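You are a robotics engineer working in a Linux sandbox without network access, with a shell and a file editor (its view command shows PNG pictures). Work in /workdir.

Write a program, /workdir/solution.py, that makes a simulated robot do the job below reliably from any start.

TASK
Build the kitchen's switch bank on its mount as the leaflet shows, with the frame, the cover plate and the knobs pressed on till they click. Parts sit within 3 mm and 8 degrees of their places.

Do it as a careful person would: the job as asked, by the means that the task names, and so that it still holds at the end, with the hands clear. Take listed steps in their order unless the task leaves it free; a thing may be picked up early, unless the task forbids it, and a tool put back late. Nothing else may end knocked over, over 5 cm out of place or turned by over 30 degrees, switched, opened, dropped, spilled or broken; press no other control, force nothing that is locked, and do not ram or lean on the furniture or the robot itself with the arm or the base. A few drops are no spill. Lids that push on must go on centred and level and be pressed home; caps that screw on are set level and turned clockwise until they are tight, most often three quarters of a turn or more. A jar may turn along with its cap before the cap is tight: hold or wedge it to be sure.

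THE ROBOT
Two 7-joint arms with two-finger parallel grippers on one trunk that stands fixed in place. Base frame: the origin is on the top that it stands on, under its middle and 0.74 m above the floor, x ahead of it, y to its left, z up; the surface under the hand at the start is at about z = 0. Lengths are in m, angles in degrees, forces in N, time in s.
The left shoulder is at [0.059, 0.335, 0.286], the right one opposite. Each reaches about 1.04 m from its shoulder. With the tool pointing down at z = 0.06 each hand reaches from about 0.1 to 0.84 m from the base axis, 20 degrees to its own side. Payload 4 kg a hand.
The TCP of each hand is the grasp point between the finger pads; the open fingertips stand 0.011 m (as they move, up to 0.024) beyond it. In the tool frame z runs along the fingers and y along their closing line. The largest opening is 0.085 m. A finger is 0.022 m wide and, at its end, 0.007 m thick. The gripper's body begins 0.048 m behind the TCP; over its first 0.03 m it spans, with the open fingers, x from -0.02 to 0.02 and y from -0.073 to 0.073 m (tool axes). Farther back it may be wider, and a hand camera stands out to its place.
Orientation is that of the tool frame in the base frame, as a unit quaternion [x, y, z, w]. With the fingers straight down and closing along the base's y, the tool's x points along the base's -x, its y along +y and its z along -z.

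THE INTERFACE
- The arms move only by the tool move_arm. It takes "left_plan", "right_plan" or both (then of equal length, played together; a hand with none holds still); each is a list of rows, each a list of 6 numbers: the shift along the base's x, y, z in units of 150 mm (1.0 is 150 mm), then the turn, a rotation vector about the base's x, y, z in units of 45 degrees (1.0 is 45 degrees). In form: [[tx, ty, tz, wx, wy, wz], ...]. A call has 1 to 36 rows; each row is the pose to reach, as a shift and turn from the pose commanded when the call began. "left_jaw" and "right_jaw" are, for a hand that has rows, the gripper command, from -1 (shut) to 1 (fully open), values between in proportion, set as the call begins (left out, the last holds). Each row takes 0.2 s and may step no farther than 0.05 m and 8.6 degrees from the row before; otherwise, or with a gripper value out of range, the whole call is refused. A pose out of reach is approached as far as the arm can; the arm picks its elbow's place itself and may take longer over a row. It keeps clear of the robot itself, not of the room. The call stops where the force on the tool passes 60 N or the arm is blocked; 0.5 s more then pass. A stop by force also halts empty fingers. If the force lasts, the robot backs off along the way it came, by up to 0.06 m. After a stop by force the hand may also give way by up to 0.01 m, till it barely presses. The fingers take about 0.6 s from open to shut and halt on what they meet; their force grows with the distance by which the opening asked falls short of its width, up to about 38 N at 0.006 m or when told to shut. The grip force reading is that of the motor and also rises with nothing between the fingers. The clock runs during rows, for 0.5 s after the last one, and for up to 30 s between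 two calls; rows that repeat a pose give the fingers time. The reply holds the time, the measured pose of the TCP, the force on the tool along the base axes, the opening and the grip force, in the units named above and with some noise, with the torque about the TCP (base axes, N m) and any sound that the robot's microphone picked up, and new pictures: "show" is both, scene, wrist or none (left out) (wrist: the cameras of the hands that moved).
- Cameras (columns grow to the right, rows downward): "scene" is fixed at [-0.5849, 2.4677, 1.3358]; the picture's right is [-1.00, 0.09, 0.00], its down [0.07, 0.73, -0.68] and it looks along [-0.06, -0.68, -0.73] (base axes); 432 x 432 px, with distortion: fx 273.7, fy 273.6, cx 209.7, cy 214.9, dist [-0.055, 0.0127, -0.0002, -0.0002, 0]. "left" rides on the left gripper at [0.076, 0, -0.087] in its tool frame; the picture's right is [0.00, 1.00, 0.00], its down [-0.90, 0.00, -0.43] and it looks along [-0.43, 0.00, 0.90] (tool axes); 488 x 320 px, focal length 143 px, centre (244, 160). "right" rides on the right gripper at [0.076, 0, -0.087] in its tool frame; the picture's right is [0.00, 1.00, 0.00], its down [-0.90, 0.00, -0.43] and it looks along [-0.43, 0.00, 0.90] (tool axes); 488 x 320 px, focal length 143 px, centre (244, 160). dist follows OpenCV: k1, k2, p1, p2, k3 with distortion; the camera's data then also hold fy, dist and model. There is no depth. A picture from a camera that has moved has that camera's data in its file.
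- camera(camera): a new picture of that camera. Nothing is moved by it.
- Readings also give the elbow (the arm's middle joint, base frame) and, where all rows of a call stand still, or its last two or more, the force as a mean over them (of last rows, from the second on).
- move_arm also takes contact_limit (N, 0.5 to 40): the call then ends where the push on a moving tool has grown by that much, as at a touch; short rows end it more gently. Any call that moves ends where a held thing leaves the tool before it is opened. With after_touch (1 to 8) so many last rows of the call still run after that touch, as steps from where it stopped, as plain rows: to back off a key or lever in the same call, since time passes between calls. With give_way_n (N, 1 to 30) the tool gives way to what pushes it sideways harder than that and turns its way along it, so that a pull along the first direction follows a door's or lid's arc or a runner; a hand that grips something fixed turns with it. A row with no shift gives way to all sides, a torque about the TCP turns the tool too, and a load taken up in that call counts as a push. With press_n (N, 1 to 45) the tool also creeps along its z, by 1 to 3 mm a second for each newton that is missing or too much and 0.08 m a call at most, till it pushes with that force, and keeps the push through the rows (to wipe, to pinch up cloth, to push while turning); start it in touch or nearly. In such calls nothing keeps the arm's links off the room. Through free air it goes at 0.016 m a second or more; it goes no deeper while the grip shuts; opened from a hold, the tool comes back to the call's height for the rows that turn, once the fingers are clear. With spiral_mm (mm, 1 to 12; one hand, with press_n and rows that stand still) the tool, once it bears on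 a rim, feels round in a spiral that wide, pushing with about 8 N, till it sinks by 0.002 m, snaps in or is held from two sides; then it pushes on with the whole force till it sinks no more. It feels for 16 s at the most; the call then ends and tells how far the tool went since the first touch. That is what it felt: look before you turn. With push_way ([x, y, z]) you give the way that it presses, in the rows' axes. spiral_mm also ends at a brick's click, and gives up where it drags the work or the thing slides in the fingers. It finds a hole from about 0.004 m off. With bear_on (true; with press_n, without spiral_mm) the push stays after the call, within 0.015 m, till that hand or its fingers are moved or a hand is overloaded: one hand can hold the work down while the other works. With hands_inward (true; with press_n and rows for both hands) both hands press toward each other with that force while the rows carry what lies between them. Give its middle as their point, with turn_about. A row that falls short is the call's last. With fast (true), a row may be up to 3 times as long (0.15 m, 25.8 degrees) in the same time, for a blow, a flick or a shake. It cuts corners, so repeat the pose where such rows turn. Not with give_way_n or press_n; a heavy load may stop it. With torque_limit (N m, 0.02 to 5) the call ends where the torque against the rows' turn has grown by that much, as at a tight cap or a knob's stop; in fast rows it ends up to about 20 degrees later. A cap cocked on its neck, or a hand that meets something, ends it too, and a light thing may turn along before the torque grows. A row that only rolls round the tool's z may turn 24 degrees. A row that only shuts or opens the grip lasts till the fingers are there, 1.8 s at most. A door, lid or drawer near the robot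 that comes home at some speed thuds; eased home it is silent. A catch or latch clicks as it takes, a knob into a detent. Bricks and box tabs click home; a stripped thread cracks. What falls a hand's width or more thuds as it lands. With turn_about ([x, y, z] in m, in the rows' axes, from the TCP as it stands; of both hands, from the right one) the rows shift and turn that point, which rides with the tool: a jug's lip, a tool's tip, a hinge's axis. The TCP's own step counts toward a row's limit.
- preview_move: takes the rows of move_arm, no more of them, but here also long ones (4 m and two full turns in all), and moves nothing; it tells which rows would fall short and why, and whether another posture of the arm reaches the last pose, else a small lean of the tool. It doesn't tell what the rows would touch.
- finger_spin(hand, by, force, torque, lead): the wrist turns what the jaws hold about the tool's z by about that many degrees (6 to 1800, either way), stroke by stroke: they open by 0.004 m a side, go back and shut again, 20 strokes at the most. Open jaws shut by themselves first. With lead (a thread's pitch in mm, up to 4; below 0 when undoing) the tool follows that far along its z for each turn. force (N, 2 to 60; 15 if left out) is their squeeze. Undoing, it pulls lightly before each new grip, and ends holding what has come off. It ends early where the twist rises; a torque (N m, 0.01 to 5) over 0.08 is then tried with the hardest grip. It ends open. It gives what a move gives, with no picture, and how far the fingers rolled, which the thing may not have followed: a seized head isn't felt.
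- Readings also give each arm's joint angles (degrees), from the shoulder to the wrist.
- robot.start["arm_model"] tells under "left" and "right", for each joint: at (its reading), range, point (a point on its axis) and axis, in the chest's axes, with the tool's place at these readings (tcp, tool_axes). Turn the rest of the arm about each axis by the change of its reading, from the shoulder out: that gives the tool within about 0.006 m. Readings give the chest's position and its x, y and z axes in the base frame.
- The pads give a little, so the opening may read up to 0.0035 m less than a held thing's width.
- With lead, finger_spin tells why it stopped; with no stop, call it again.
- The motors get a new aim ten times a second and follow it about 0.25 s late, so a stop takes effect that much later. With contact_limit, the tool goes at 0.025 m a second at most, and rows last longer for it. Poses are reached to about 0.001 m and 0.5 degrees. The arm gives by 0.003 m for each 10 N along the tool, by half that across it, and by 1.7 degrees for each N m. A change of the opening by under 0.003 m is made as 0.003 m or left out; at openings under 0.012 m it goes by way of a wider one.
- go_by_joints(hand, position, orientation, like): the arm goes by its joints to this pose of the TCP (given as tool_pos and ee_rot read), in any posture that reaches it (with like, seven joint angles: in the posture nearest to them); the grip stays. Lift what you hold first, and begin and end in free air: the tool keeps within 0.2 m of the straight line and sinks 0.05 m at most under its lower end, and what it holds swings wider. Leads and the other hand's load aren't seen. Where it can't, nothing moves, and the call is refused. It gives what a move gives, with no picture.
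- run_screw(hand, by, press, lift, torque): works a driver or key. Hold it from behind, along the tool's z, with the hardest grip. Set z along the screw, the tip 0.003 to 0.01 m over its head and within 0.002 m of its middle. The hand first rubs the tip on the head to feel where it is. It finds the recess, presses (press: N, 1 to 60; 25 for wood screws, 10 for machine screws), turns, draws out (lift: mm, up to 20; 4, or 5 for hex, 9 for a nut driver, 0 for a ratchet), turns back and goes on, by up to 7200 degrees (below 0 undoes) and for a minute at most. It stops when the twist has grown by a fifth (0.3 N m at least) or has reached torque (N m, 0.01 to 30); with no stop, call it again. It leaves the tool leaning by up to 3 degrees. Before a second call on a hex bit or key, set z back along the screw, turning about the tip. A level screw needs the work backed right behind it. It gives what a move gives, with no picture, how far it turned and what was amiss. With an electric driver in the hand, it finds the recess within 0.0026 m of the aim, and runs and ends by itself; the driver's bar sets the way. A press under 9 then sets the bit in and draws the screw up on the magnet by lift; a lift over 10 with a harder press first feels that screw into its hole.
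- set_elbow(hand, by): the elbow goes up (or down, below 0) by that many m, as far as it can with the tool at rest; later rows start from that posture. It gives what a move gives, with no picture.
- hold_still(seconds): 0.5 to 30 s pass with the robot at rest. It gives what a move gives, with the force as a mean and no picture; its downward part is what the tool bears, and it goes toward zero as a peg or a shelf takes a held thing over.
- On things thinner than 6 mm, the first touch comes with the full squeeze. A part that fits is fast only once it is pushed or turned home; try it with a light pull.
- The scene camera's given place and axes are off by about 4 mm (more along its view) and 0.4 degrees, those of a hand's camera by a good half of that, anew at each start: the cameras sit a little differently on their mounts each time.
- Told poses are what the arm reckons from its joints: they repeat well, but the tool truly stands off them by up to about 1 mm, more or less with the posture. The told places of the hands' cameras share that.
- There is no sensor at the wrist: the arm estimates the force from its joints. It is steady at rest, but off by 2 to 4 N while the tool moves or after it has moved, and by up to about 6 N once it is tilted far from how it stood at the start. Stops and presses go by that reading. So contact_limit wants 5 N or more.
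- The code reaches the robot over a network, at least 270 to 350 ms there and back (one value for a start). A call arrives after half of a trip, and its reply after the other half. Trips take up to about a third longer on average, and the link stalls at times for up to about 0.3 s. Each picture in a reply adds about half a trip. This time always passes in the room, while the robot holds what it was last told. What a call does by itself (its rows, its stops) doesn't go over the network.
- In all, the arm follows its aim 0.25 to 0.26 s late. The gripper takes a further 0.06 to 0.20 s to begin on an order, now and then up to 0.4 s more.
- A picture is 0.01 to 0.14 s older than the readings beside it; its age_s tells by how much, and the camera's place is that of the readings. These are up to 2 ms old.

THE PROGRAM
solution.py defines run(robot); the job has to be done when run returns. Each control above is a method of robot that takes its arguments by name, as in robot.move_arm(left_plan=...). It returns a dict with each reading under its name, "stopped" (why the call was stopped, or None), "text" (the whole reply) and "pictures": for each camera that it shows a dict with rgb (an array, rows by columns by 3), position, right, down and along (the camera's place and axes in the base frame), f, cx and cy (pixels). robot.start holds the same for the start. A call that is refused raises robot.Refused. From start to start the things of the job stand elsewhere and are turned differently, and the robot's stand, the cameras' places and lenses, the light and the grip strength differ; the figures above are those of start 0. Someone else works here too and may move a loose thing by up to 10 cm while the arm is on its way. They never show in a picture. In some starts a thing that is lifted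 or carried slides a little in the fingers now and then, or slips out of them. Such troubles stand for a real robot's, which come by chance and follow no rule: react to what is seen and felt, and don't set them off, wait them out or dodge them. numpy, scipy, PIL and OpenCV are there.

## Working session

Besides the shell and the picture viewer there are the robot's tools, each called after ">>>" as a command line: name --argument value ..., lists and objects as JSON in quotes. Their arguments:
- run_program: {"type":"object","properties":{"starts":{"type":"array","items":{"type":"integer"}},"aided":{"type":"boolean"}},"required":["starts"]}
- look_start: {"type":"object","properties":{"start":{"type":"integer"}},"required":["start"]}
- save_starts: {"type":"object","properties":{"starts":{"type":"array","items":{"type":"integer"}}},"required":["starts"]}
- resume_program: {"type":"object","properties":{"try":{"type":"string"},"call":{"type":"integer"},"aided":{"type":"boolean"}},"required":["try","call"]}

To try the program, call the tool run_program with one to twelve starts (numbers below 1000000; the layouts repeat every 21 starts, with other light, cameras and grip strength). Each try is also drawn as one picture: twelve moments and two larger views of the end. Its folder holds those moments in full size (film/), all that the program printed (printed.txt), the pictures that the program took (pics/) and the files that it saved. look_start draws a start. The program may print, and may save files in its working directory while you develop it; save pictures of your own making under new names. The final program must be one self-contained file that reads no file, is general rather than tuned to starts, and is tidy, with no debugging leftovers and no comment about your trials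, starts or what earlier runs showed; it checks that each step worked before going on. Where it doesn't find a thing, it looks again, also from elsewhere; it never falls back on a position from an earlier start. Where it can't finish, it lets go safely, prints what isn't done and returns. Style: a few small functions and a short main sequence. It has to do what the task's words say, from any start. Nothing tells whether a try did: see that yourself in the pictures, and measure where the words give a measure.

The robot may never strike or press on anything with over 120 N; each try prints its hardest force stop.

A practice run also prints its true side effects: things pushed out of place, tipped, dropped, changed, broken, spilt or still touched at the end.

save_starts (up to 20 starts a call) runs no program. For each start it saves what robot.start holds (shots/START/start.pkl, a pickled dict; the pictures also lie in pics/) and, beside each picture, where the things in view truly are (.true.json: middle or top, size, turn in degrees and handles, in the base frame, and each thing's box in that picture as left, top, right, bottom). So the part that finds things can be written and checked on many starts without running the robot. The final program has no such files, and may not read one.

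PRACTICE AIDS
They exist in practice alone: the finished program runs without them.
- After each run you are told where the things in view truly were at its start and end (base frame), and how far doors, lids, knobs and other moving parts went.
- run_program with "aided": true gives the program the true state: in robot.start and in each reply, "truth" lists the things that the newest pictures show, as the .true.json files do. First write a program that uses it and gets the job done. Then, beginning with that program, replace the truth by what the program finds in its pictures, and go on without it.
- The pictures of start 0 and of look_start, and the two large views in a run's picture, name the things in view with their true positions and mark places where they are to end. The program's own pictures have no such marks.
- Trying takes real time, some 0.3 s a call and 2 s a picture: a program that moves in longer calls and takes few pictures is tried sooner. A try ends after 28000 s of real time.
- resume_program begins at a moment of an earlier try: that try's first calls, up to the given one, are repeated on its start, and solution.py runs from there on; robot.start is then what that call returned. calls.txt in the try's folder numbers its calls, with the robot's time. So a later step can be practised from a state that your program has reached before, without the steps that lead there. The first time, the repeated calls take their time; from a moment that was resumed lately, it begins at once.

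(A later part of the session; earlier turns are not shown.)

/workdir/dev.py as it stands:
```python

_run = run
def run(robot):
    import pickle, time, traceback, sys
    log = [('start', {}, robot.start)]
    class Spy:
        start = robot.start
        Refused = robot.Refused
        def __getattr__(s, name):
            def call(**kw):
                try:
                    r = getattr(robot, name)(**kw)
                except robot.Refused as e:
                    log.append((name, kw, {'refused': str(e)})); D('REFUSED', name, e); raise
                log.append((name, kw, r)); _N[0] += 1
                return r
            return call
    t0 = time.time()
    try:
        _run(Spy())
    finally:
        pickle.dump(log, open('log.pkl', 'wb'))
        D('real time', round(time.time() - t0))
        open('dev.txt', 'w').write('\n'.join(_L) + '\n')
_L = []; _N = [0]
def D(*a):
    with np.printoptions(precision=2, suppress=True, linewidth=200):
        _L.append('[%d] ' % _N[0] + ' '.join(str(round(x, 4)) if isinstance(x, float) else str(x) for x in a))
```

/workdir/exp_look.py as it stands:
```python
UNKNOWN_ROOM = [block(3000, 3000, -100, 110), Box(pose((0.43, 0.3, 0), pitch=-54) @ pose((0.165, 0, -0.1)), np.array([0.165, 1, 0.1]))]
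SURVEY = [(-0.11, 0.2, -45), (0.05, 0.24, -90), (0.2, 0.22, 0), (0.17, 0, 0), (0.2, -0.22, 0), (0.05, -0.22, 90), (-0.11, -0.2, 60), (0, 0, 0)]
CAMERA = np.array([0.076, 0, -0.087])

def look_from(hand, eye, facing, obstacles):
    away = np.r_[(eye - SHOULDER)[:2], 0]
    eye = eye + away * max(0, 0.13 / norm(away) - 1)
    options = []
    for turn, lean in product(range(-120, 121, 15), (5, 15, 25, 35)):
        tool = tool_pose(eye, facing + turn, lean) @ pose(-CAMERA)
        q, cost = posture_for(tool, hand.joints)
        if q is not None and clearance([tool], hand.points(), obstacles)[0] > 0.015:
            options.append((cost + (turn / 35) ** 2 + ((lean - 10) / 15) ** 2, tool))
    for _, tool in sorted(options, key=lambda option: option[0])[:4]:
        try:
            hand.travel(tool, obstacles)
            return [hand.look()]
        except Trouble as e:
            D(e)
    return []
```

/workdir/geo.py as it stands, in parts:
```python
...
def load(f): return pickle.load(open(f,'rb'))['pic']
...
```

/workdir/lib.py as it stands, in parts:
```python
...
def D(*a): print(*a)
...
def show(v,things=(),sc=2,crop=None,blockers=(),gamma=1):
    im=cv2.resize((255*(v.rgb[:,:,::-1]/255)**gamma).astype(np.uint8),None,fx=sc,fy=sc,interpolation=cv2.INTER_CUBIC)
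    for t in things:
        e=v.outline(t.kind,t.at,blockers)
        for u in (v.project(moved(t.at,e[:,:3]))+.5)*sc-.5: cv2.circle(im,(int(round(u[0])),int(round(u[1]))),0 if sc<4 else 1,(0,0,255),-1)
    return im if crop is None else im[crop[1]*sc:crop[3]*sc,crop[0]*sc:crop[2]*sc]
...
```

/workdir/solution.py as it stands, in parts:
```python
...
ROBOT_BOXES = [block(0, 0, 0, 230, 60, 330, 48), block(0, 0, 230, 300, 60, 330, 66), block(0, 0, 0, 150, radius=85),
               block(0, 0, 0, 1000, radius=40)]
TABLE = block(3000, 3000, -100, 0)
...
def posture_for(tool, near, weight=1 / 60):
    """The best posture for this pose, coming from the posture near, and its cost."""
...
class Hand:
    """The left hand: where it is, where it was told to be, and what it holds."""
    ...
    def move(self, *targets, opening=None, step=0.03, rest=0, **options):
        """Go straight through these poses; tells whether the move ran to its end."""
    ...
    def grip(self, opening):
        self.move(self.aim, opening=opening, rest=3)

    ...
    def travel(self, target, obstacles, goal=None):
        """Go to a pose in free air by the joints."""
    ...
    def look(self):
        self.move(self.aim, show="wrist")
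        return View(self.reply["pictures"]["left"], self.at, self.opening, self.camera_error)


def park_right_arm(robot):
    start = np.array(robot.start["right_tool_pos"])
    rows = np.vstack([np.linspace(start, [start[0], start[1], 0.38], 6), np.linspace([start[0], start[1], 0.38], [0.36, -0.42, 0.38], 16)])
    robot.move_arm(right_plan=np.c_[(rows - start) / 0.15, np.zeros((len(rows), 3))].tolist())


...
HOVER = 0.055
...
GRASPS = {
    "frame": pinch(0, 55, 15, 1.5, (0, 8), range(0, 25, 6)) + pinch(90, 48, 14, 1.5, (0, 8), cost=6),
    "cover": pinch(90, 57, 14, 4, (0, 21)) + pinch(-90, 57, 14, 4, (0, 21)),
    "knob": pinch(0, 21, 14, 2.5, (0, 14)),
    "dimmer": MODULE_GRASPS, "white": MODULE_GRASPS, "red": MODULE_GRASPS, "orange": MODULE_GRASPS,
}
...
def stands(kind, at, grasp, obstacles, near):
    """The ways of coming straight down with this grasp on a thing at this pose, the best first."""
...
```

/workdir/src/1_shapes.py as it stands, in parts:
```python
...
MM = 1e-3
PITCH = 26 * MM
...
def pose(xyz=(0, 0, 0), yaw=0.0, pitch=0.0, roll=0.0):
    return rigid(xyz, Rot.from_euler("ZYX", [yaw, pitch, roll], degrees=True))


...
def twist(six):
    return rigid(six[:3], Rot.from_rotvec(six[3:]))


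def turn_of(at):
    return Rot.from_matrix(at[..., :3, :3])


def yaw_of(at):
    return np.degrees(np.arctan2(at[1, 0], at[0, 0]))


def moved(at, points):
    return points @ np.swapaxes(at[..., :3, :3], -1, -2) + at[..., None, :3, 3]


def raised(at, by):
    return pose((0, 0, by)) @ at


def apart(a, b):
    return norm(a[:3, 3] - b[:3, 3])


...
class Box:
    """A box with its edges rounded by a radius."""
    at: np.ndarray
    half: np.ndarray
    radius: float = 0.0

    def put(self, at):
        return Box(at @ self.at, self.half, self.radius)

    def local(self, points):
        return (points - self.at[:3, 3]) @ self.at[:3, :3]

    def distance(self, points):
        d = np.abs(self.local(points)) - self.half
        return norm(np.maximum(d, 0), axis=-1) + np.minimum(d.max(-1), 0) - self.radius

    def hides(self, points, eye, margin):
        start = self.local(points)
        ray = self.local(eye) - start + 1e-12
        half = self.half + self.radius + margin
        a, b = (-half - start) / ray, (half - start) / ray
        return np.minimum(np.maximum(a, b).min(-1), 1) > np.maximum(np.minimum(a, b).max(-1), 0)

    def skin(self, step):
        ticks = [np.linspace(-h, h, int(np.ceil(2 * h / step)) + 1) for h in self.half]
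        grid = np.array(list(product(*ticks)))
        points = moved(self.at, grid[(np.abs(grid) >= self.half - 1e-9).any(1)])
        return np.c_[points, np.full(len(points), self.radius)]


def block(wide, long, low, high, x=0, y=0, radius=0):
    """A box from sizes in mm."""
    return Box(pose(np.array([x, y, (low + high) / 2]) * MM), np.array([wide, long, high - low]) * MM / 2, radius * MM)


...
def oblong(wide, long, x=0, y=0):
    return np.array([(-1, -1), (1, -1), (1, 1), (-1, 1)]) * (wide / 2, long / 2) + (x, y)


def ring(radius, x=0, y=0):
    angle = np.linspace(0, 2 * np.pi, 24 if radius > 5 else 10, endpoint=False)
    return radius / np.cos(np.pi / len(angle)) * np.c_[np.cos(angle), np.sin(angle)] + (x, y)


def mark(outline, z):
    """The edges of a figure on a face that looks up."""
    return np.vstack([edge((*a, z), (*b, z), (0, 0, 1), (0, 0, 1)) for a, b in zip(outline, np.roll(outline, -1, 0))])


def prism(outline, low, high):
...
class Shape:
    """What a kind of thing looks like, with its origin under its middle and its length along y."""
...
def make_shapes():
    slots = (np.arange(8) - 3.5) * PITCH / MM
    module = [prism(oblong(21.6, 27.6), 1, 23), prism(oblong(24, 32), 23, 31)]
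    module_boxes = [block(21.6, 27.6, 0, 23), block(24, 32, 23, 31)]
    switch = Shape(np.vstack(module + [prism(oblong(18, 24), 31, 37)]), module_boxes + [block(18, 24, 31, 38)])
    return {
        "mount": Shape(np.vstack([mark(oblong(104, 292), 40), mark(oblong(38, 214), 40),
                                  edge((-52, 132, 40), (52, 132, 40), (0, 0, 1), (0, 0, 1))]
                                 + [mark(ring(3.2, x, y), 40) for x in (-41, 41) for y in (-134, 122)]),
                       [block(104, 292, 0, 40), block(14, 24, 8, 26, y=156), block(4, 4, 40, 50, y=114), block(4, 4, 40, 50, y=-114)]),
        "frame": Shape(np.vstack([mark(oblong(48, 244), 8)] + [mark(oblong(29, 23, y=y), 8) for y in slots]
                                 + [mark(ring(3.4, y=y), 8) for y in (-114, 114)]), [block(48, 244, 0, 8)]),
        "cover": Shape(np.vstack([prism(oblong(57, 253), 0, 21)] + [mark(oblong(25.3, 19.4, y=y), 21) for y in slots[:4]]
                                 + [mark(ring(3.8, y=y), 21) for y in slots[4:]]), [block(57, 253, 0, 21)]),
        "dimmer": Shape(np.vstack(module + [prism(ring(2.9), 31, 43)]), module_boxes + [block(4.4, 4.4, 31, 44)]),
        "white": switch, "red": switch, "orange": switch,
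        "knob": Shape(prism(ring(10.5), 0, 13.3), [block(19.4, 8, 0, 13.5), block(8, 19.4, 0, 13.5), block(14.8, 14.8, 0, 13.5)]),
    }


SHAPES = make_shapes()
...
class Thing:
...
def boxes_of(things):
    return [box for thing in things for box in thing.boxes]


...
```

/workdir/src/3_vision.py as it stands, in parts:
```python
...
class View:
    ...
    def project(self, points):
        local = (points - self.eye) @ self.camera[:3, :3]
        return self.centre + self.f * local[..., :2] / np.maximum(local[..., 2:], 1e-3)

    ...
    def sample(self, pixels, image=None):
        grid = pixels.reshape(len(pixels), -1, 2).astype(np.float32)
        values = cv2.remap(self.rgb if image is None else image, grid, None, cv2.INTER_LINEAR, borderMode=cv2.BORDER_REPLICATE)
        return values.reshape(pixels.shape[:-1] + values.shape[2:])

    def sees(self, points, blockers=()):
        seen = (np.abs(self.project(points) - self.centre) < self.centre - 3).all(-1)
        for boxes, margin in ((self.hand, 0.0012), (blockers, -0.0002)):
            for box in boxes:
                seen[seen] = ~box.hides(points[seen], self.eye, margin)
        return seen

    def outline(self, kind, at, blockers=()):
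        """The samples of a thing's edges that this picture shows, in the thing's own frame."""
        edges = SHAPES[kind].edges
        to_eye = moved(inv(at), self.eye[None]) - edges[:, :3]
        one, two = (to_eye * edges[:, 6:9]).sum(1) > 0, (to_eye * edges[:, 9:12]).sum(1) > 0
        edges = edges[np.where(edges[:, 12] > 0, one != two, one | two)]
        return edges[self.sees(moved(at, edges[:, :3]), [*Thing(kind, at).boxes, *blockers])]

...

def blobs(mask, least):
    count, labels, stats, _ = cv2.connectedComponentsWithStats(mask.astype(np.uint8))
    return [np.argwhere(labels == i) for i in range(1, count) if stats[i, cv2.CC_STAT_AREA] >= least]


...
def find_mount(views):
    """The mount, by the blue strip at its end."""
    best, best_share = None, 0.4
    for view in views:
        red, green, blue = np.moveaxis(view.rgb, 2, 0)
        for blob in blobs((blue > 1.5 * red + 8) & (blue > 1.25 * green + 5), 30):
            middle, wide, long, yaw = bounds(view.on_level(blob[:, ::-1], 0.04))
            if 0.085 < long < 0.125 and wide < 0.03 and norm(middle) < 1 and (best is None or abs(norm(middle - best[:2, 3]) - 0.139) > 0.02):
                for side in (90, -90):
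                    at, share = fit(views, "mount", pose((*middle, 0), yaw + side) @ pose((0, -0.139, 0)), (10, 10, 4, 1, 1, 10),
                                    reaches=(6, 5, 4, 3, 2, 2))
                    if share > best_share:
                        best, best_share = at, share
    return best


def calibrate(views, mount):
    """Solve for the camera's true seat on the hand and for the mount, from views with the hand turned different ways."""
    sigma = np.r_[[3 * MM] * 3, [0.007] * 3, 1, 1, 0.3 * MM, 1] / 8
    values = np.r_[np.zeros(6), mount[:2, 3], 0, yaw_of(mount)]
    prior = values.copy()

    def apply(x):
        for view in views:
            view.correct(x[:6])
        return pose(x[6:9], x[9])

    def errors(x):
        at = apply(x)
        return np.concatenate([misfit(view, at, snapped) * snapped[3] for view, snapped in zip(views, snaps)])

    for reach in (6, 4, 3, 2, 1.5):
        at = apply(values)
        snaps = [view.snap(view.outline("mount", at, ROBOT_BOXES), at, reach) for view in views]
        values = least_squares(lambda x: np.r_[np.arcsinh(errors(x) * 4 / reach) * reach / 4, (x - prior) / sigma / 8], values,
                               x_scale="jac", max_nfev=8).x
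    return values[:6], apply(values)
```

View /workdir/v/a.png

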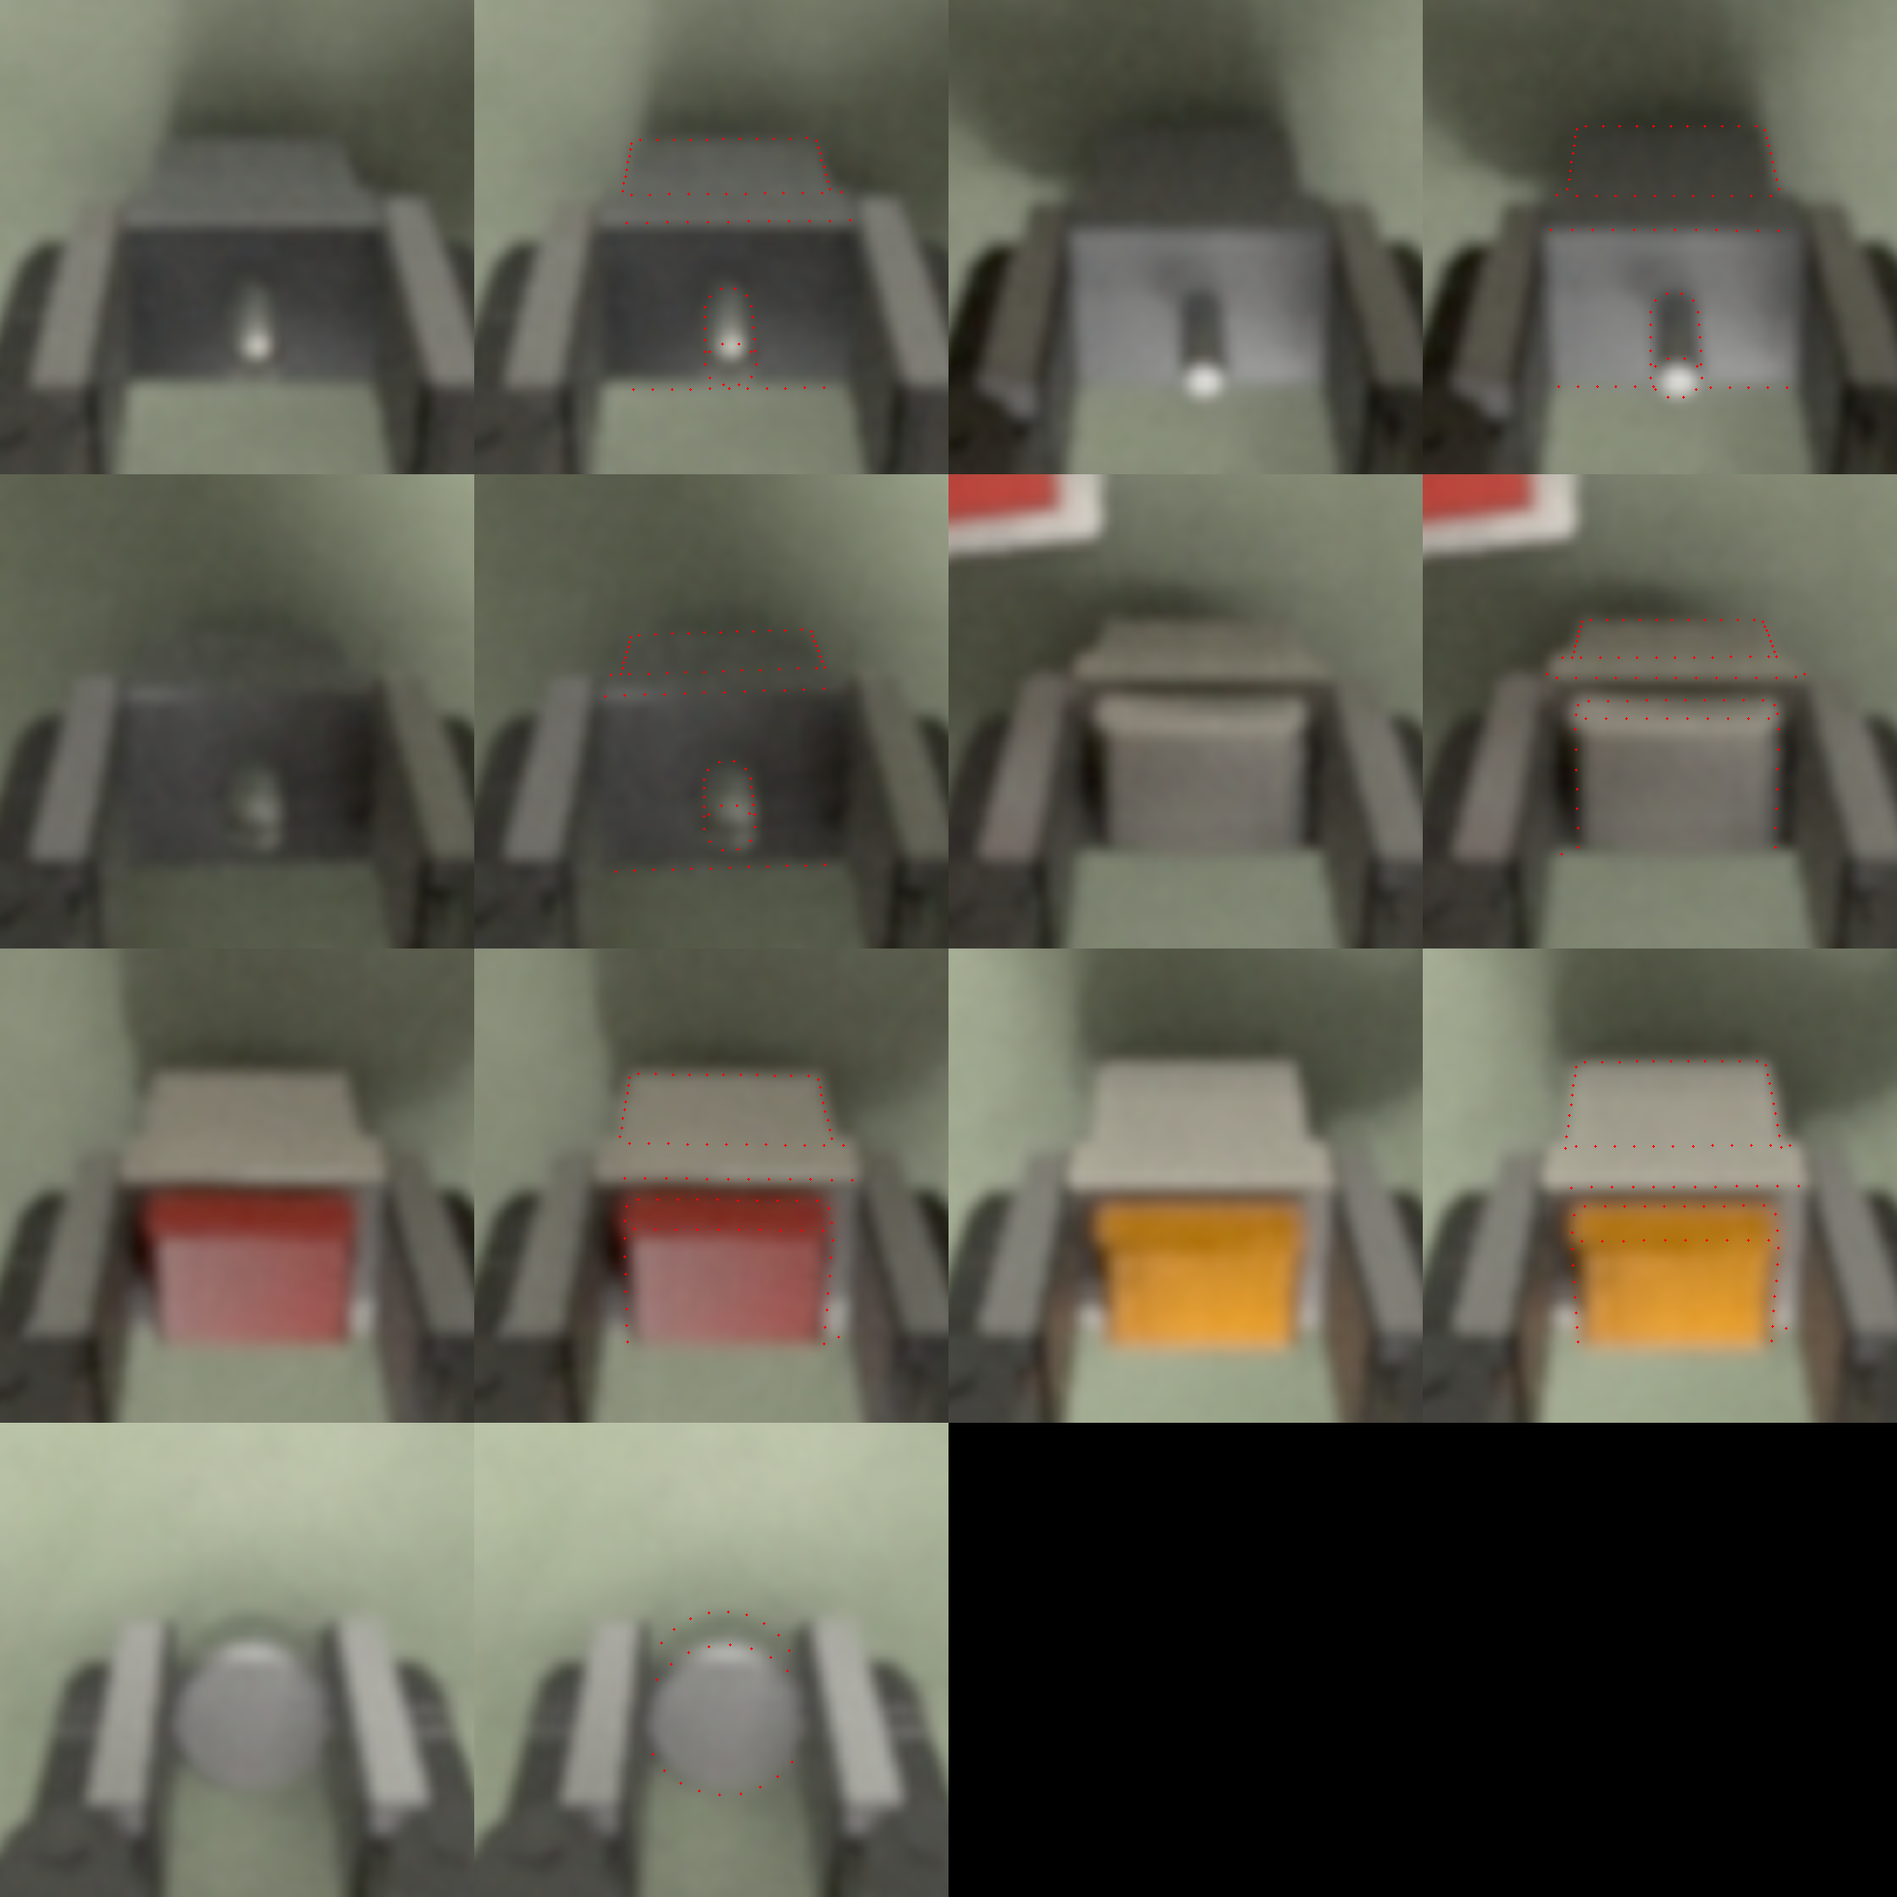

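```bash
cd /workdir; python3 - <<'EOF'
p='src/3_vision.py'; s=open(p).read()
a=s.index('    def outline(self'); b=s.index('def blobs(')
s=s[:a]+'''    def outline(self, things, blockers=()):
        """The samples of the things' edges that this picture shows: points and directions."""
        shown = []
        for thing in things:
            edges = SHAPES[thing.kind].edges
            to_eye = moved(inv(thing.at), self.eye[None]) - edges[:, :3]
            one, two = (to_eye * edges[:, 6:9]).sum(1) > 0, (to_eye * edges[:, 9:12]).sum(1) > 0
            edges = edges[np.where(edges[:, 12] > 0, one != two, one | two)]
            shown.append(np.c_[moved(thing.at, edges[:, :3]), edges[:, 3:6] @ thing.at[:3, :3].T])
        shown = np.vstack(shown)
        return shown[self.sees(shown[:, :3], [*boxes_of(things), *blockers])]

    def snap(self, edges, reach):
        """Find the picture's edge within reach pixels of each sample: samples, found pixels, normals and weights."""
        if not len(edges):
            return np.zeros((0, 3)), np.zeros((0, 2)), np.zeros((0, 2)), np.zeros(0)
        pixels = self.project(edges[:, :3])
        along = self.project(edges[:, :3] + MM * edges[:, 3:]) - pixels
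        along /= norm(along, axis=1, keepdims=True) + 1e-9
        normal = along[:, ::-1] * (-1, 1)
        steps = np.arange(-reach - 1, reach + 1.01, 0.25)
        line = pixels[:, None] + steps[:, None] * normal[:, None]
        profile = sum(self.sample(line + side * along[:, None]) for side in (-0.8, 0, 0.8)) / 3
        slope, steps = norm(profile[:, 6:] - profile[:, :-6], axis=2), steps[4:-4]
        before, here, after = slope[:, :-2], slope[:, 1:-1], slope[:, 2:]
        merit = np.sqrt(here) * np.exp(-(steps / reach) ** 2) * ((here >= before) & (here > after))
        pick = np.arange(len(edges)), merit.argmax(1)
        shift = steps[pick[1]] + 0.125 * (before - after)[pick] / np.minimum((before + after - 2 * here)[pick], -1e-6)
        weight = (merit[pick] > 0) * np.clip((here[pick] - 3) / 12, 0, 1)
        return edges[:, :3], pixels + np.clip(shift, -reach, reach)[:, None] * normal, normal, weight


def misfit(view, shift, snapped):
    points, found, normal, _ = snapped
    return ((view.project(moved(shift, points)) - found) * normal).sum(-1)


ON_TABLE = (10, 10, 0.1, 0.05, 0.05, 15)


def fit(views, things, freedom=ON_TABLE, blockers=(), pivot=None, reaches=(4, 3, 2, 1.5, 1.5)):
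    """Lay the edges of things on those of the pictures; freedom is how far they may be off, in mm and degrees of the pivot's axes.

    Gives the shift that takes them there, and the share of the edges in view that were found.
    """
    pivot = things[0].at if pivot is None else pivot
    sigma = np.r_[np.multiply(freedom[:3], MM), np.radians(freedom[3:])]

    def shift(six):
        return pivot @ twist(six) @ inv(pivot)

    six = np.zeros(6)
    for reach in reaches:
        back, now = inv(shift(six)), [thing.put(shift(six)) for thing in things]
        snaps = [view.snap(view.outline(now, blockers), reach) for view in views]
        strength = np.concatenate([snapped[3] for snapped in snaps])
        if len(strength) < 12:
            return np.eye(4), 0.0
        for _ in range(3):
            trials = np.array([shift(six + nudge) @ back for nudge in np.eye(7, 6, -1) * 1e-5])
            errors = np.hstack([misfit(view, trials, snapped) for view, snapped in zip(views, snaps)])
            slope = (errors[1:] - errors[0]) / 1e-5
            weighted = slope * strength / (1 + (errors[0] / (0.3 * reach)) ** 2)
            six -= np.linalg.solve(weighted @ slope.T + np.diag(sigma ** -2), weighted @ errors[0] + six / sigma ** 2)
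    return shift(six), float(np.mean(strength * np.exp(-(errors[0] / 0.8) ** 2)))


def refit(views, thing, freedom=ON_TABLE, blockers=(), **options):
    shift, share = fit(views, [thing], freedom, blockers, **options)
    return thing.put(shift), share


'''+s[b:]
s=s.replace('''                    at, share = fit(views, "mount", pose((*middle, 0), yaw + side) @ pose((0, -0.139, 0)), (10, 10, 4, 1, 1, 10),
                                    reaches=(6, 5, 4, 3, 2, 2))
                    if share > best_share:
                        best, best_share = at, share''','''                    guess = Thing("mount", pose((*middle, 0), yaw + side) @ pose((0, -0.139, 0)))
                    mount, share = refit(views, guess, (10, 10, 4, 1, 1, 10), reaches=(6, 5, 4, 3, 2, 2))
                    if share > best_share:
                        best, best_share = mount.at, share''')
s=s.replace('''        at = apply(x)
        return np.concatenate([misfit(view, at, snapped) * snapped[3] for view, snapped in zip(views, snaps)])''','''        shift = apply(x) @ inv(at)
        return np.concatenate([misfit(view, shift, snapped) * snapped[3] for view, snapped in zip(views, snaps)])''')
s=s.replace('view.snap(view.outline("mount", at, ROBOT_BOXES), at, reach)','view.snap(view.outline([Thing("mount", at)], ROBOT_BOXES), reach)')
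open(p,'w').write(s)
p='src/1_shapes.py'; s=open(p).read()
s=s.replace('''    at: np.ndarray

    @property
    def boxes''','''    at: np.ndarray

    def put(self, at):
        return Thing(self.kind, at @ self.at)

    @property
    def boxes''')
s=s.replace('''    switch = Shape(np.vstack(module + [prism(oblong(18, 24), 31, 37)]), module_boxes + [block(18, 24, 31, 38)])''','''    switch = Shape(np.vstack(module + [mark(oblong(18, 24), 32), mark(oblong(16, 22), 38)]), module_boxes + [block(16, 22, 31, 37.5)])''')
s=s.replace("prism(oblong(24, 32), 23, 31)]\n","prism(oblong(23.6, 31.6), 22.5, 31)]\n")
s=s.replace("prism(ring(2.9), 31, 43)","prism(ring(2.8), 31, 42)")
open(p,'w').write(s)
p='lib.py'; s=open(p).read()
s=s.replace('''        e=v.outline(t.kind,t.at,blockers)
        for u in (v.project(moved(t.at,e[:,:3]))''','''        e=v.outline([t],blockers)
        for u in (v.project(e[:,:3])''')
open(p,'w').write(s)
EOF
cat > exp_build.py <<'EOF'

KIND={'dimmer module':'dimmer','white switch':'white','red switch':'red','orange indicator':'orange','grid frame':'frame','cover plate':'cover','dimmer knob':'knob'}
MODULES=('dimmer','white','red','orange')
def goals(mount):
    y=(3.5-np.arange(8))*PITCH
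    return [('frame',mount@pose((0,0,.04)))]+[(k,mount@pose((0,yy,.0255),90)) for k,yy in zip(['dimmer']*4+['white']*2+['red','orange'],y)]+[('cover',mount@pose((0,0,.04)))]+[('knob',mount@pose((0,yy,.062))) for yy in y[:4]]
def six(T): return np.r_[T[:3,3]*1e3, turn_of(T).as_rotvec(degrees=True)]
def say(hand, what):
    r=hand.reply
    D(what, 'tcp', np.array(r['left_tool_pos'])*1e3, 'F', r['left_ft_force'], 'w', r['left_grip_width'], 'stop', (r['stopped'] or '')[:70], r.get('heard',''))
def near_truth(hand,kind,xy,r=.02):
    return [(u['centre'],u['yaw'],u['tilt']) for u in hand.reply['truth'] if KIND.get(u['name'])==kind and norm(np.array(u['centre'][:2])-xy)<r]
def held(hand, view):
    thing = hand.load.put(hand.at)
    pivot = pose(hand.at[:3,3] + 0.015*hand.at[:3,2], yaw_of(hand.at))
    shift, share = fit([view],[thing],(0.3,0.2,4,0.1,1.5,0.1),pivot=pivot,reaches=(6,4,3,2,1.5,1.5))
    D('held',six(inv(pivot)@shift@pivot),share)
    return thing.put(shift), share
def run(robot):
    hand = Hand(robot); park_right_arm(robot)
    room = UNKNOWN_ROOM + ROBOT_BOXES
    T = {}
    def tr():
        for t in hand.reply.get('truth', []): T[(t['name'], tuple(t['centre']))] = t
    views = look_from(hand, np.array([0.28, 0.5, 0.36]), 0, room); tr()
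    mount = find_mount(views)
    for x, y, yaw in SURVEY:
        views += look_from(hand, np.r_[mount[:2, 3] + (x, y), 0.28], yaw, room); tr()
    hand.camera_error, mount = calibrate(views, mount)
    D('cal', hand.camera_error*1e3, six(mount))
    def mk(t): return Thing(KIND[t['name']],pose((*t['centre'][:2],0),t['yaw']+(90 if KIND[t['name']] in('frame','cover') else 0)))
    things=[mk(t) for t in T.values() if t['name'] in KIND]
    fixed=ROBOT_BOXES+[TABLE]
    for t in T.values():
        if 'leaflet' in t['name']:
            fixed.append(Box(pose((*t['centre'][:2],0),t['yaw']+90)@pose((-0.193/2,0,0),pitch=-54)@pose((0.165,0,-0.05)),np.array([.165,.21,.05])))
        elif t['name'] not in KIND: fixed.append(Box(pose(t['centre'],t['yaw']),np.array(t['size'])/2))
    built=[Thing('mount',mount)]
    for kind,G in goals(mount):
      for attempt in range(3):
        best=(np.inf,)
        drop = .0065 if kind in MODULES else 0
        for g in GRASPS[kind]:
            B=stands(kind,raised(G,drop),g,boxes_of(built+things)+fixed,hand.joints)
            if not B: continue
            for t in things:
                if t.kind==kind:
                    A=stands(kind,t.at,g,boxes_of(built+[u for u in things if u is not t])+fixed,B[0].joints)
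                    if A and g.cost+A[0].cost+B[0].cost<best[0]: best=(g.cost+A[0].cost+B[0].cost,t,g,A[0],B[0])
        if len(best)==1: D('NO GRASP',kind); break
        _,t,g,A,B=best
        D('==',kind,six(t.at),'width',g.width,'lean',np.degrees(np.arcsin(g.tool[2,0])))
        hand.grip(g.opening)
        hand.travel(raised(A.tool,HOVER),boxes_of(built+things)+fixed,A.joints)
        things.remove(t)
        t=Thing(kind,A.tool@inv(g.tool))
        v=hand.look()
        if not near_truth(hand,kind,t.at[:2,3],.003):
            new=[mk(u) for u in hand.reply['truth'] if KIND.get(u['name'])==kind and u['centre'][2]<.03 and all(apart(mk(u).at,w.at)>.003 for w in things)]
            D('MOVED',[six(u.at) for u in new]); things+=new[:1]; continue
        s,share=refit([v],t,(5,5,.1,.05,.05,5 if kind!='knob' else .01),boxes_of(built+things))
        D('refit',six(inv(t.at)@s.at),share)
        tool=s.at@g.tool
        hand.move(raised(tool,HOVER))
        hand.move(tool,contact_limit=8); say(hand,'down')
        hand.grip(0); say(hand,'shut')
        if abs(hand.opening-g.width)>.004: D('BAD GRIP'); return
        s=Thing(kind,hand.at@inv(g.tool))
        s2,share=refit([hand.look()],s,(2,.2,.05,.05,.05,.1),boxes_of(built+things),pivot=pose(hand.at[:3,3],yaw_of(hand.at))); D('held0',six(inv(s.at)@s2.at),share)
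        hand.load=s2.put(inv(hand.at))
        hand.move(raised(tool,HOVER)); say(hand,'lift')
        held(hand,hand.look())
        try:
            hand.travel(raised(B.tool,HOVER),boxes_of(built+things)+fixed,posture_for(raised(B.tool,HOVER),hand.joints)[0])
        except Trouble as e:
            say(hand,'TROUBLE '+str(e)); hand.look(); D(hand.reply['truth']); return
        G2=B.tool@inv(g.tool)
        for height in (0.028 if drop else 0.018, 0.02 if drop else 0.012):
            v=hand.look()
            if hand.opening<g.width-.004: say(hand,'LOST'); D([u for u in hand.reply['truth'] if KIND.get(u['name'])==kind]); return
            h1,share=held(hand,v)
            refs=[b for b in built if b.kind in('mount','frame','cover')]
            sh,share=fit([v],refs,(2,2,.3,.1,.1,.5),h1.boxes+boxes_of([b for b in built if b not in refs]),pivot=G2); D('ref',six(inv(G)@sh@G),share)
            want=sh@G2
            want=pose((*want[:2,3],G2[2,3]),yaw_of(want))
            tool=want@inv(inv(hand.at)@h1.at)
            hand.move(raised(tool,height),rest=1)
        hand.look()
        D('truth',near_truth(hand,kind,G[:2,3],.012))
        ok=hand.move(tool,contact_limit=6); say(hand,'insert'); D('short', (hand.at[2,3]-tool[2,3])*1e3)
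        hand.look()
        if not drop:
            hand.move(hand.at,rest=10,press_n=30,push_way=[0,0,-1]); say(hand,'press'); D('short',(hand.at[2,3]-tool[2,3])*1e3)
            hand.look()
        hand.grip(g.opening); hand.load=None
        hand.move(raised(hand.at,HOVER))
        v=hand.look()
        h1,share=refit([v],Thing(kind,raised(G2,-drop)),(3,3,3,3,3,3),boxes_of(built[1:]) if drop else ()); D('placed',six(inv(raised(G2,-drop))@h1.at),share,'truth',near_truth(hand,kind,G[:2,3],.012))
        built.append(Thing(kind,G)); break
EOF
cat src/*.py exp_look.py exp_build.py dev.py > solution.py
```

```text
(no output)
```

>>> run_program --starts '[12,5,14,16,17]' --aided true

```text
start 12: the program ran to its end; ended at 614 s after 316 calls; force stops 0; side effects: none; picture: runs/010_start12/film.png
truly, at the start (base frame, m): dimmer module middle [0.123, 0.55, 0.022], turned -121.0 degrees; dimmer module middle [0.309, 0.772, 0.022], turned 108.0 degrees; dimmer module middle [0.479, 0.794, 0.022], turned 13.0 degrees; dimmer module middle [0.41, 0.796, 0.022], turned -30.0 degrees; white switch middle [0.371, 0.723, 0.019], turned -17.0 degrees; white switch middle [0.355, 0.83, 0.019], turned -119.0 degrees; red switch middle [0.421, 0.735, 0.019], turned -100.0 degrees; orange indicator middle [0.126, 0.801, 0.019], turned 96.0 degrees; grid frame middle [0.357, 0.496, 0.004], turned -93.0 degrees; cover plate middle [0.45, 0.482, 0.01], turned -84.0 degrees; dimmer knob middle [0.181, 0.223, 0.007], turned -107.0 degrees; dimmer knob middle [0.316, 0.334, 0.007], turned -162.0 degrees; dimmer knob middle [0.385, 0.308, 0.007], turned 11.0 degrees; dimmer knob middle [0.271, 0.271, 0.007], turned 128.0 degrees; wing nut middle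 [0.385, 0.075, 0.01], turned -90.0 degrees; wing nut middle [0.385, 0.145, 0.01], turned -90.0 degrees
truly, at the end (base frame, m): white switch middle [0.255, 0.501, 0.045], turned -90.0 degrees; white switch middle [0.255, 0.527, 0.045], turned -91.0 degrees; red switch middle [0.255, 0.475, 0.045], turned -90.0 degrees; orange indicator middle [0.254, 0.448, 0.045], turned -90.0 degrees; cover plate middle [0.255, 0.54, 0.05], turned -90.0 degrees; dimmer knob middle [0.255, 0.552, 0.069], turned 14.0 degrees; dimmer knob middle [0.256, 0.604, 0.069], turned -113.0 degrees; dimmer knob middle [0.255, 0.632, 0.069], turned 70.0 degrees; dimmer knob middle [0.258, 0.573, 0.072], turned -160.0 degrees; clamp block middle [0.426, -0.357, 0.027], turned 0.0 degrees; switch leaflet middle [0.611, 0.489, 0.133], turned -89.0 degrees; end board middle [0.28, -0.346, 0.028], turned 0.0 degrees; clamp block middle [0.426, -0.295, 0.027], turned 0.0 degrees; end board middle [0.28, -0.304, 0.028], turned 0.0 degrees; blue dentil mould middle [0.265, 0.157, 0.01], turned 0.0 degrees

start 5: the program crashed; ended at 230 s after 127 calls; force stops 0; side effects: none; picture: runs/010_start5/film.png
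truly, at the start (base frame, m): dimmer module middle [0.07, 0.572, 0.022], turned 169.0 degrees; dimmer module middle [0.162, 0.641, 0.022], turned -14.0 degrees; dimmer module middle [0.423, 0.614, 0.022], turned -116.0 degrees; dimmer module middle [0.443, 0.559, 0.022], turned -157.0 degrees; white switch middle [0.152, 0.31, 0.019], turned -85.0 degrees; white switch middle [0.081, 0.437, 0.019], turned -1.0 degrees; red switch middle [0.262, 0.637, 0.019], turned -67.0 degrees; orange indicator middle [0.343, 0.574, 0.019], turned -91.0 degrees; grid frame middle [0.339, 0.389, 0.004], turned -90.0 degrees; cover plate middle [0.441, 0.381, 0.01], turned -93.0 degrees; dimmer knob middle [0.414, 0.13, 0.007], turned -165.0 degrees; dimmer knob middle [0.485, 0.159, 0.007], turned -14.0 degrees; dimmer knob middle [0.234, 0.182, 0.007], turned -146.0 degrees; dimmer knob middle [0.176, 0.196, 0.007], turned -63.0 degrees; wing nut middle [0.385, -0.005, 0.01], turned -90.0 degrees; blue dentil mould middle [0.265, 0.007, 0.01], turned 0.0 degrees
truly, at the end (base frame, m): dimmer module middle [0.256, 0.429, 0.048], turned 90.0 degrees; dimmer module middle [0.256, 0.481, 0.048], turned -90.0 degrees; dimmer module middle [0.256, 0.455, 0.048], turned -90.0 degrees; dimmer module middle [0.256, 0.403, 0.048], turned 90.0 degrees; white switch middle [0.152, 0.31, 0.019], turned -85.0 degrees; white switch middle [0.081, 0.437, 0.019], turned -1.0 degrees; grid frame middle [0.255, 0.39, 0.044], turned -90.0 degrees; cover plate middle [0.441, 0.381, 0.01], turned -93.0 degrees; dimmer knob middle [0.414, 0.13, 0.007], turned -165.0 degrees; dimmer knob middle [0.485, 0.159, 0.007], turned -14.0 degrees; dimmer knob middle [0.234, 0.182, 0.007], turned -146.0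 degrees; dimmer knob middle [0.176, 0.196, 0.007], turned -63.0 degrees; switch leaflet middle [0.605, 0.455, 0.133], turned -88.0 degrees; clamp block middle [0.426, -0.445, 0.027], turned 0.0 degrees; end board middle [0.28, -0.454, 0.028], turned 0.0 degrees; clamp block middle [0.426, -0.507, 0.027], turned 0.0 degrees
Traceback (most recent call last):
  File "solution.py", line 734, in run
    _run(Spy())
    ~~~~^^^^^^^
  File "solution.py", line 669, in run
    hand.travel(raised(A.tool,HOVER),boxes_of(built+things)+fixed,A.joints)
    ~~~~~~~~~~~^^^^^^^^^^^^^^^^^^^^^^^^^^^^^^^^^^^^^^^^^^^^^^^^^^^^^^^^^^^^
  File "solution.py", line 355, in travel
    raise Trouble("no clear way for the arm")
<run_path>.Trouble: no clear way for the arm

start 14: the program ran to its end; ended at 422 s after 232 calls; force stops 0; side effects: sw cover is still touched; picture: runs/010_start14/film.png
truly, at the start (base frame, m): dimmer module middle [0.485, 0.451, 0.022], turned -20.0 degrees; dimmer module middle [0.096, 0.499, 0.022], turned 152.0 degrees; dimmer module middle [0.392, 0.601, 0.022], turned -93.0 degrees; dimmer module middle [0.235, 0.586, 0.022], turned 50.0 degrees; white switch middle [0.459, 0.52, 0.019], turned -16.0 degrees; orange indicator middle [0.425, 0.433, 0.019], turned -89.0 degrees; grid frame middle [0.344, 0.396, 0.004], turned -93.0 degrees; cover plate middle [0.452, 0.26, 0.01], turned 90.0 degrees; dimmer knob middle [0.344, 0.205, 0.007], turned 142.0 degrees; dimmer knob middle [0.253, 0.035, 0.007], turned 122.0 degrees; dimmer knob middle [0.328, 0.121, 0.007], turned -83.0 degrees; wing nut middle [0.385, -0.055, 0.01], turned -90.0 degrees; blue dentil mould middle [0.265, -0.043, 0.01], turned 0.0 degrees; wing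 nut middle [0.385, -0.125, 0.01], turned -90.0 degrees; switch leaflet middle [0.624, 0.34, 0.133], turned -90.0 degrees; pink bead mould middle [0.265, -0.123, 0.01], turned 0.0 degrees
truly, at the end (base frame, m): dimmer module middle [0.255, 0.353, 0.048], turned 89.0 degrees; white switch middle [0.255, 0.327, 0.045], turned -91.0 degrees; white switch middle [0.255, 0.302, 0.045], turned 90.0 degrees; red switch middle [0.255, 0.274, 0.045], turned -90.0 degrees; orange indicator middle [0.255, 0.249, 0.045], turned -90.0 degrees; grid frame middle [0.255, 0.34, 0.044], turned -90.0 degrees; cover plate middle [0.462, 0.269, 0.365], turned 90.0 degrees; dimmer knob middle [0.344, 0.205, 0.007], turned 142.0 degrees; dimmer knob middle [0.119, 0.124, 0.007], turned 56.0 degrees; dimmer knob middle [0.253, 0.035, 0.007], turned 122.0 degrees; dimmer knob middle [0.328, 0.121, 0.007], turned -83.0 degrees; switch leaflet middle [0.624, 0.34, 0.133], turned -90.0 degrees; clamp block middle [0.426, -0.495, 0.027], turned 0.0 degrees; end board middle [0.28, -0.504, 0.028], turned 0.0 degrees; long board middle [0.417, -0.315, 0.031], turned -90.0 degrees; long board middle [0.457, -0.315, 0.031], turned -90.0 degrees

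start 16: the program ran to its end; ended at 460 s after 234 calls; force stops 0; side effects: sw cover is still touched; picture: runs/010_start16/film.png
truly, at the start (base frame, m): dimmer module middle [0.278, 0.636, 0.022], turned 27.0 degrees; dimmer module middle [0.214, 0.645, 0.022], turned 51.0 degrees; dimmer module middle [0.118, 0.642, 0.022], turned 33.0 degrees; dimmer module middle [0.045, 0.683, 0.022], turned -93.0 degrees; white switch middle [0.33, 0.696, 0.019], turned -31.0 degrees; white switch middle [0.479, 0.689, 0.019], turned 49.0 degrees; red switch middle [0.554, 0.667, 0.019], turned 161.0 degrees; orange indicator middle [0.439, 0.614, 0.019], turned -176.0 degrees; grid frame middle [0.372, 0.453, 0.004], turned -90.0 degrees; cover plate middle [0.459, 0.371, 0.01], turned 95.0 degrees; dimmer knob middle [0.121, 0.419, 0.007], turned 151.0 degrees; dimmer knob middle [0.16, 0.347, 0.007], turned -46.0 degrees; dimmer knob middle [0.148, 0.263, 0.007], turned -56.0 degrees; dimmer knob middle [0.315, 0.228, 0.007], turned 142.0 degrees; wing nut middle [0.385, -0.025, 0.01], turned -90.0 degrees; wing nut middle [0.385, 0.045, 0.01], turned -90.0 degrees
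truly, at the end (base frame, m): grid frame middle [0.255, 0.44, 0.044], turned 90.0 degrees; cover plate middle [0.668, 0.537, 0.421], turned 69.0 degrees; dimmer knob middle [0.315, 0.228, 0.007], turned 142.0 degrees; clamp block middle [0.426, -0.395, 0.027], turned 0.0 degrees; clamp block middle [0.426, -0.457, 0.027], turned 0.0 degrees; end board middle [0.28, -0.404, 0.028], turned 0.0 degrees; end board middle [0.28, -0.446, 0.028], turned 0.0 degrees; switch leaflet middle [0.613, 0.411, 0.133], turned -90.0 degrees; long board middle [0.417, -0.215, 0.031], turned -90.0 degrees; long board middle [0.457, -0.215, 0.031], turned -90.0 degrees; long board middle [0.497, -0.215, 0.031], turned -90.0 degrees; mould base middle [0.282, -0.215, 0.044], turned -90.0 degrees; mould leaflet middle [0.624, -0.215, 0.133], turned -90.0 degrees

start 17: the program ran to its end; ended at 418 s after 229 calls; force stops 0; side effects: sw cover is still touched; picture: runs/010_start17/film.png
truly, at the start (base frame, m): dimmer module middle [0.143, 0.263, 0.022], turned -69.0 degrees; dimmer module middle [0.15, 0.349, 0.022], turned 4.0 degrees; dimmer module middle [0.484, 0.522, 0.022], turned -59.0 degrees; dimmer module middle [0.427, 0.429, 0.022], turned -134.0 degrees; white switch middle [0.411, 0.517, 0.019], turned -50.0 degrees; white switch middle [0.274, 0.616, 0.019], turned 134.0 degrees; red switch middle [0.088, 0.623, 0.019], turned 34.0 degrees; orange indicator middle [0.414, 0.37, 0.019], turned -125.0 degrees; grid frame middle [0.349, 0.322, 0.004], turned -90.0 degrees; cover plate middle [0.444, 0.179, 0.01], turned 87.0 degrees; dimmer knob middle [0.202, 0.147, 0.007], turned -94.0 degrees; dimmer knob middle [0.287, 0.164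, 0.007], turned -154.0 degrees; dimmer knob middle [0.269, 0.066, 0.007], turned 71.0 degrees; wing nut middle [0.385, -0.055, 0.01], turned -90.0 degrees; switch leaflet middle [0.624, 0.34, 0.133], turned -90.0 degrees; blue dentil mould middle [0.265, -0.043, 0.01], turned 0.0 degrees
truly, at the end (base frame, m): dimmer module middle [0.256, 0.353, 0.048], turned 90.0 degrees; dimmer module middle [0.255, 0.379, 0.048], turned 90.0 degrees; dimmer module middle [0.255, 0.431, 0.048], turned -90.0 degrees; dimmer module middle [0.255, 0.405, 0.048], turned -90.0 degrees; white switch middle [0.255, 0.301, 0.045], turned -90.0 degrees; white switch middle [0.256, 0.327, 0.045], turned 90.0 degrees; red switch middle [0.255, 0.274, 0.045], turned -90.0 degrees; orange indicator middle [0.255, 0.249, 0.045], turned -89.0 degrees; grid frame middle [0.255, 0.34, 0.044], turned -90.0 degrees; cover plate middle [0.444, 0.183, 0.305], turned 87.0 degrees; dimmer knob middle [0.202, 0.147, 0.007], turned -94.0 degrees; dimmer knob middle [0.101, 0.172, 0.007], turned 162.0 degrees; dimmer knob middle [0.287, 0.164, 0.007], turned -154.0 degrees; dimmer knob middle [0.269, 0.066, 0.007], turned 71.0 degrees; switch leaflet middle [0.624, 0.34, 0.133], turned -90.0 degrees; clamp block middle [0.426, -0.495, 0.027], turned 0.0 degrees
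```

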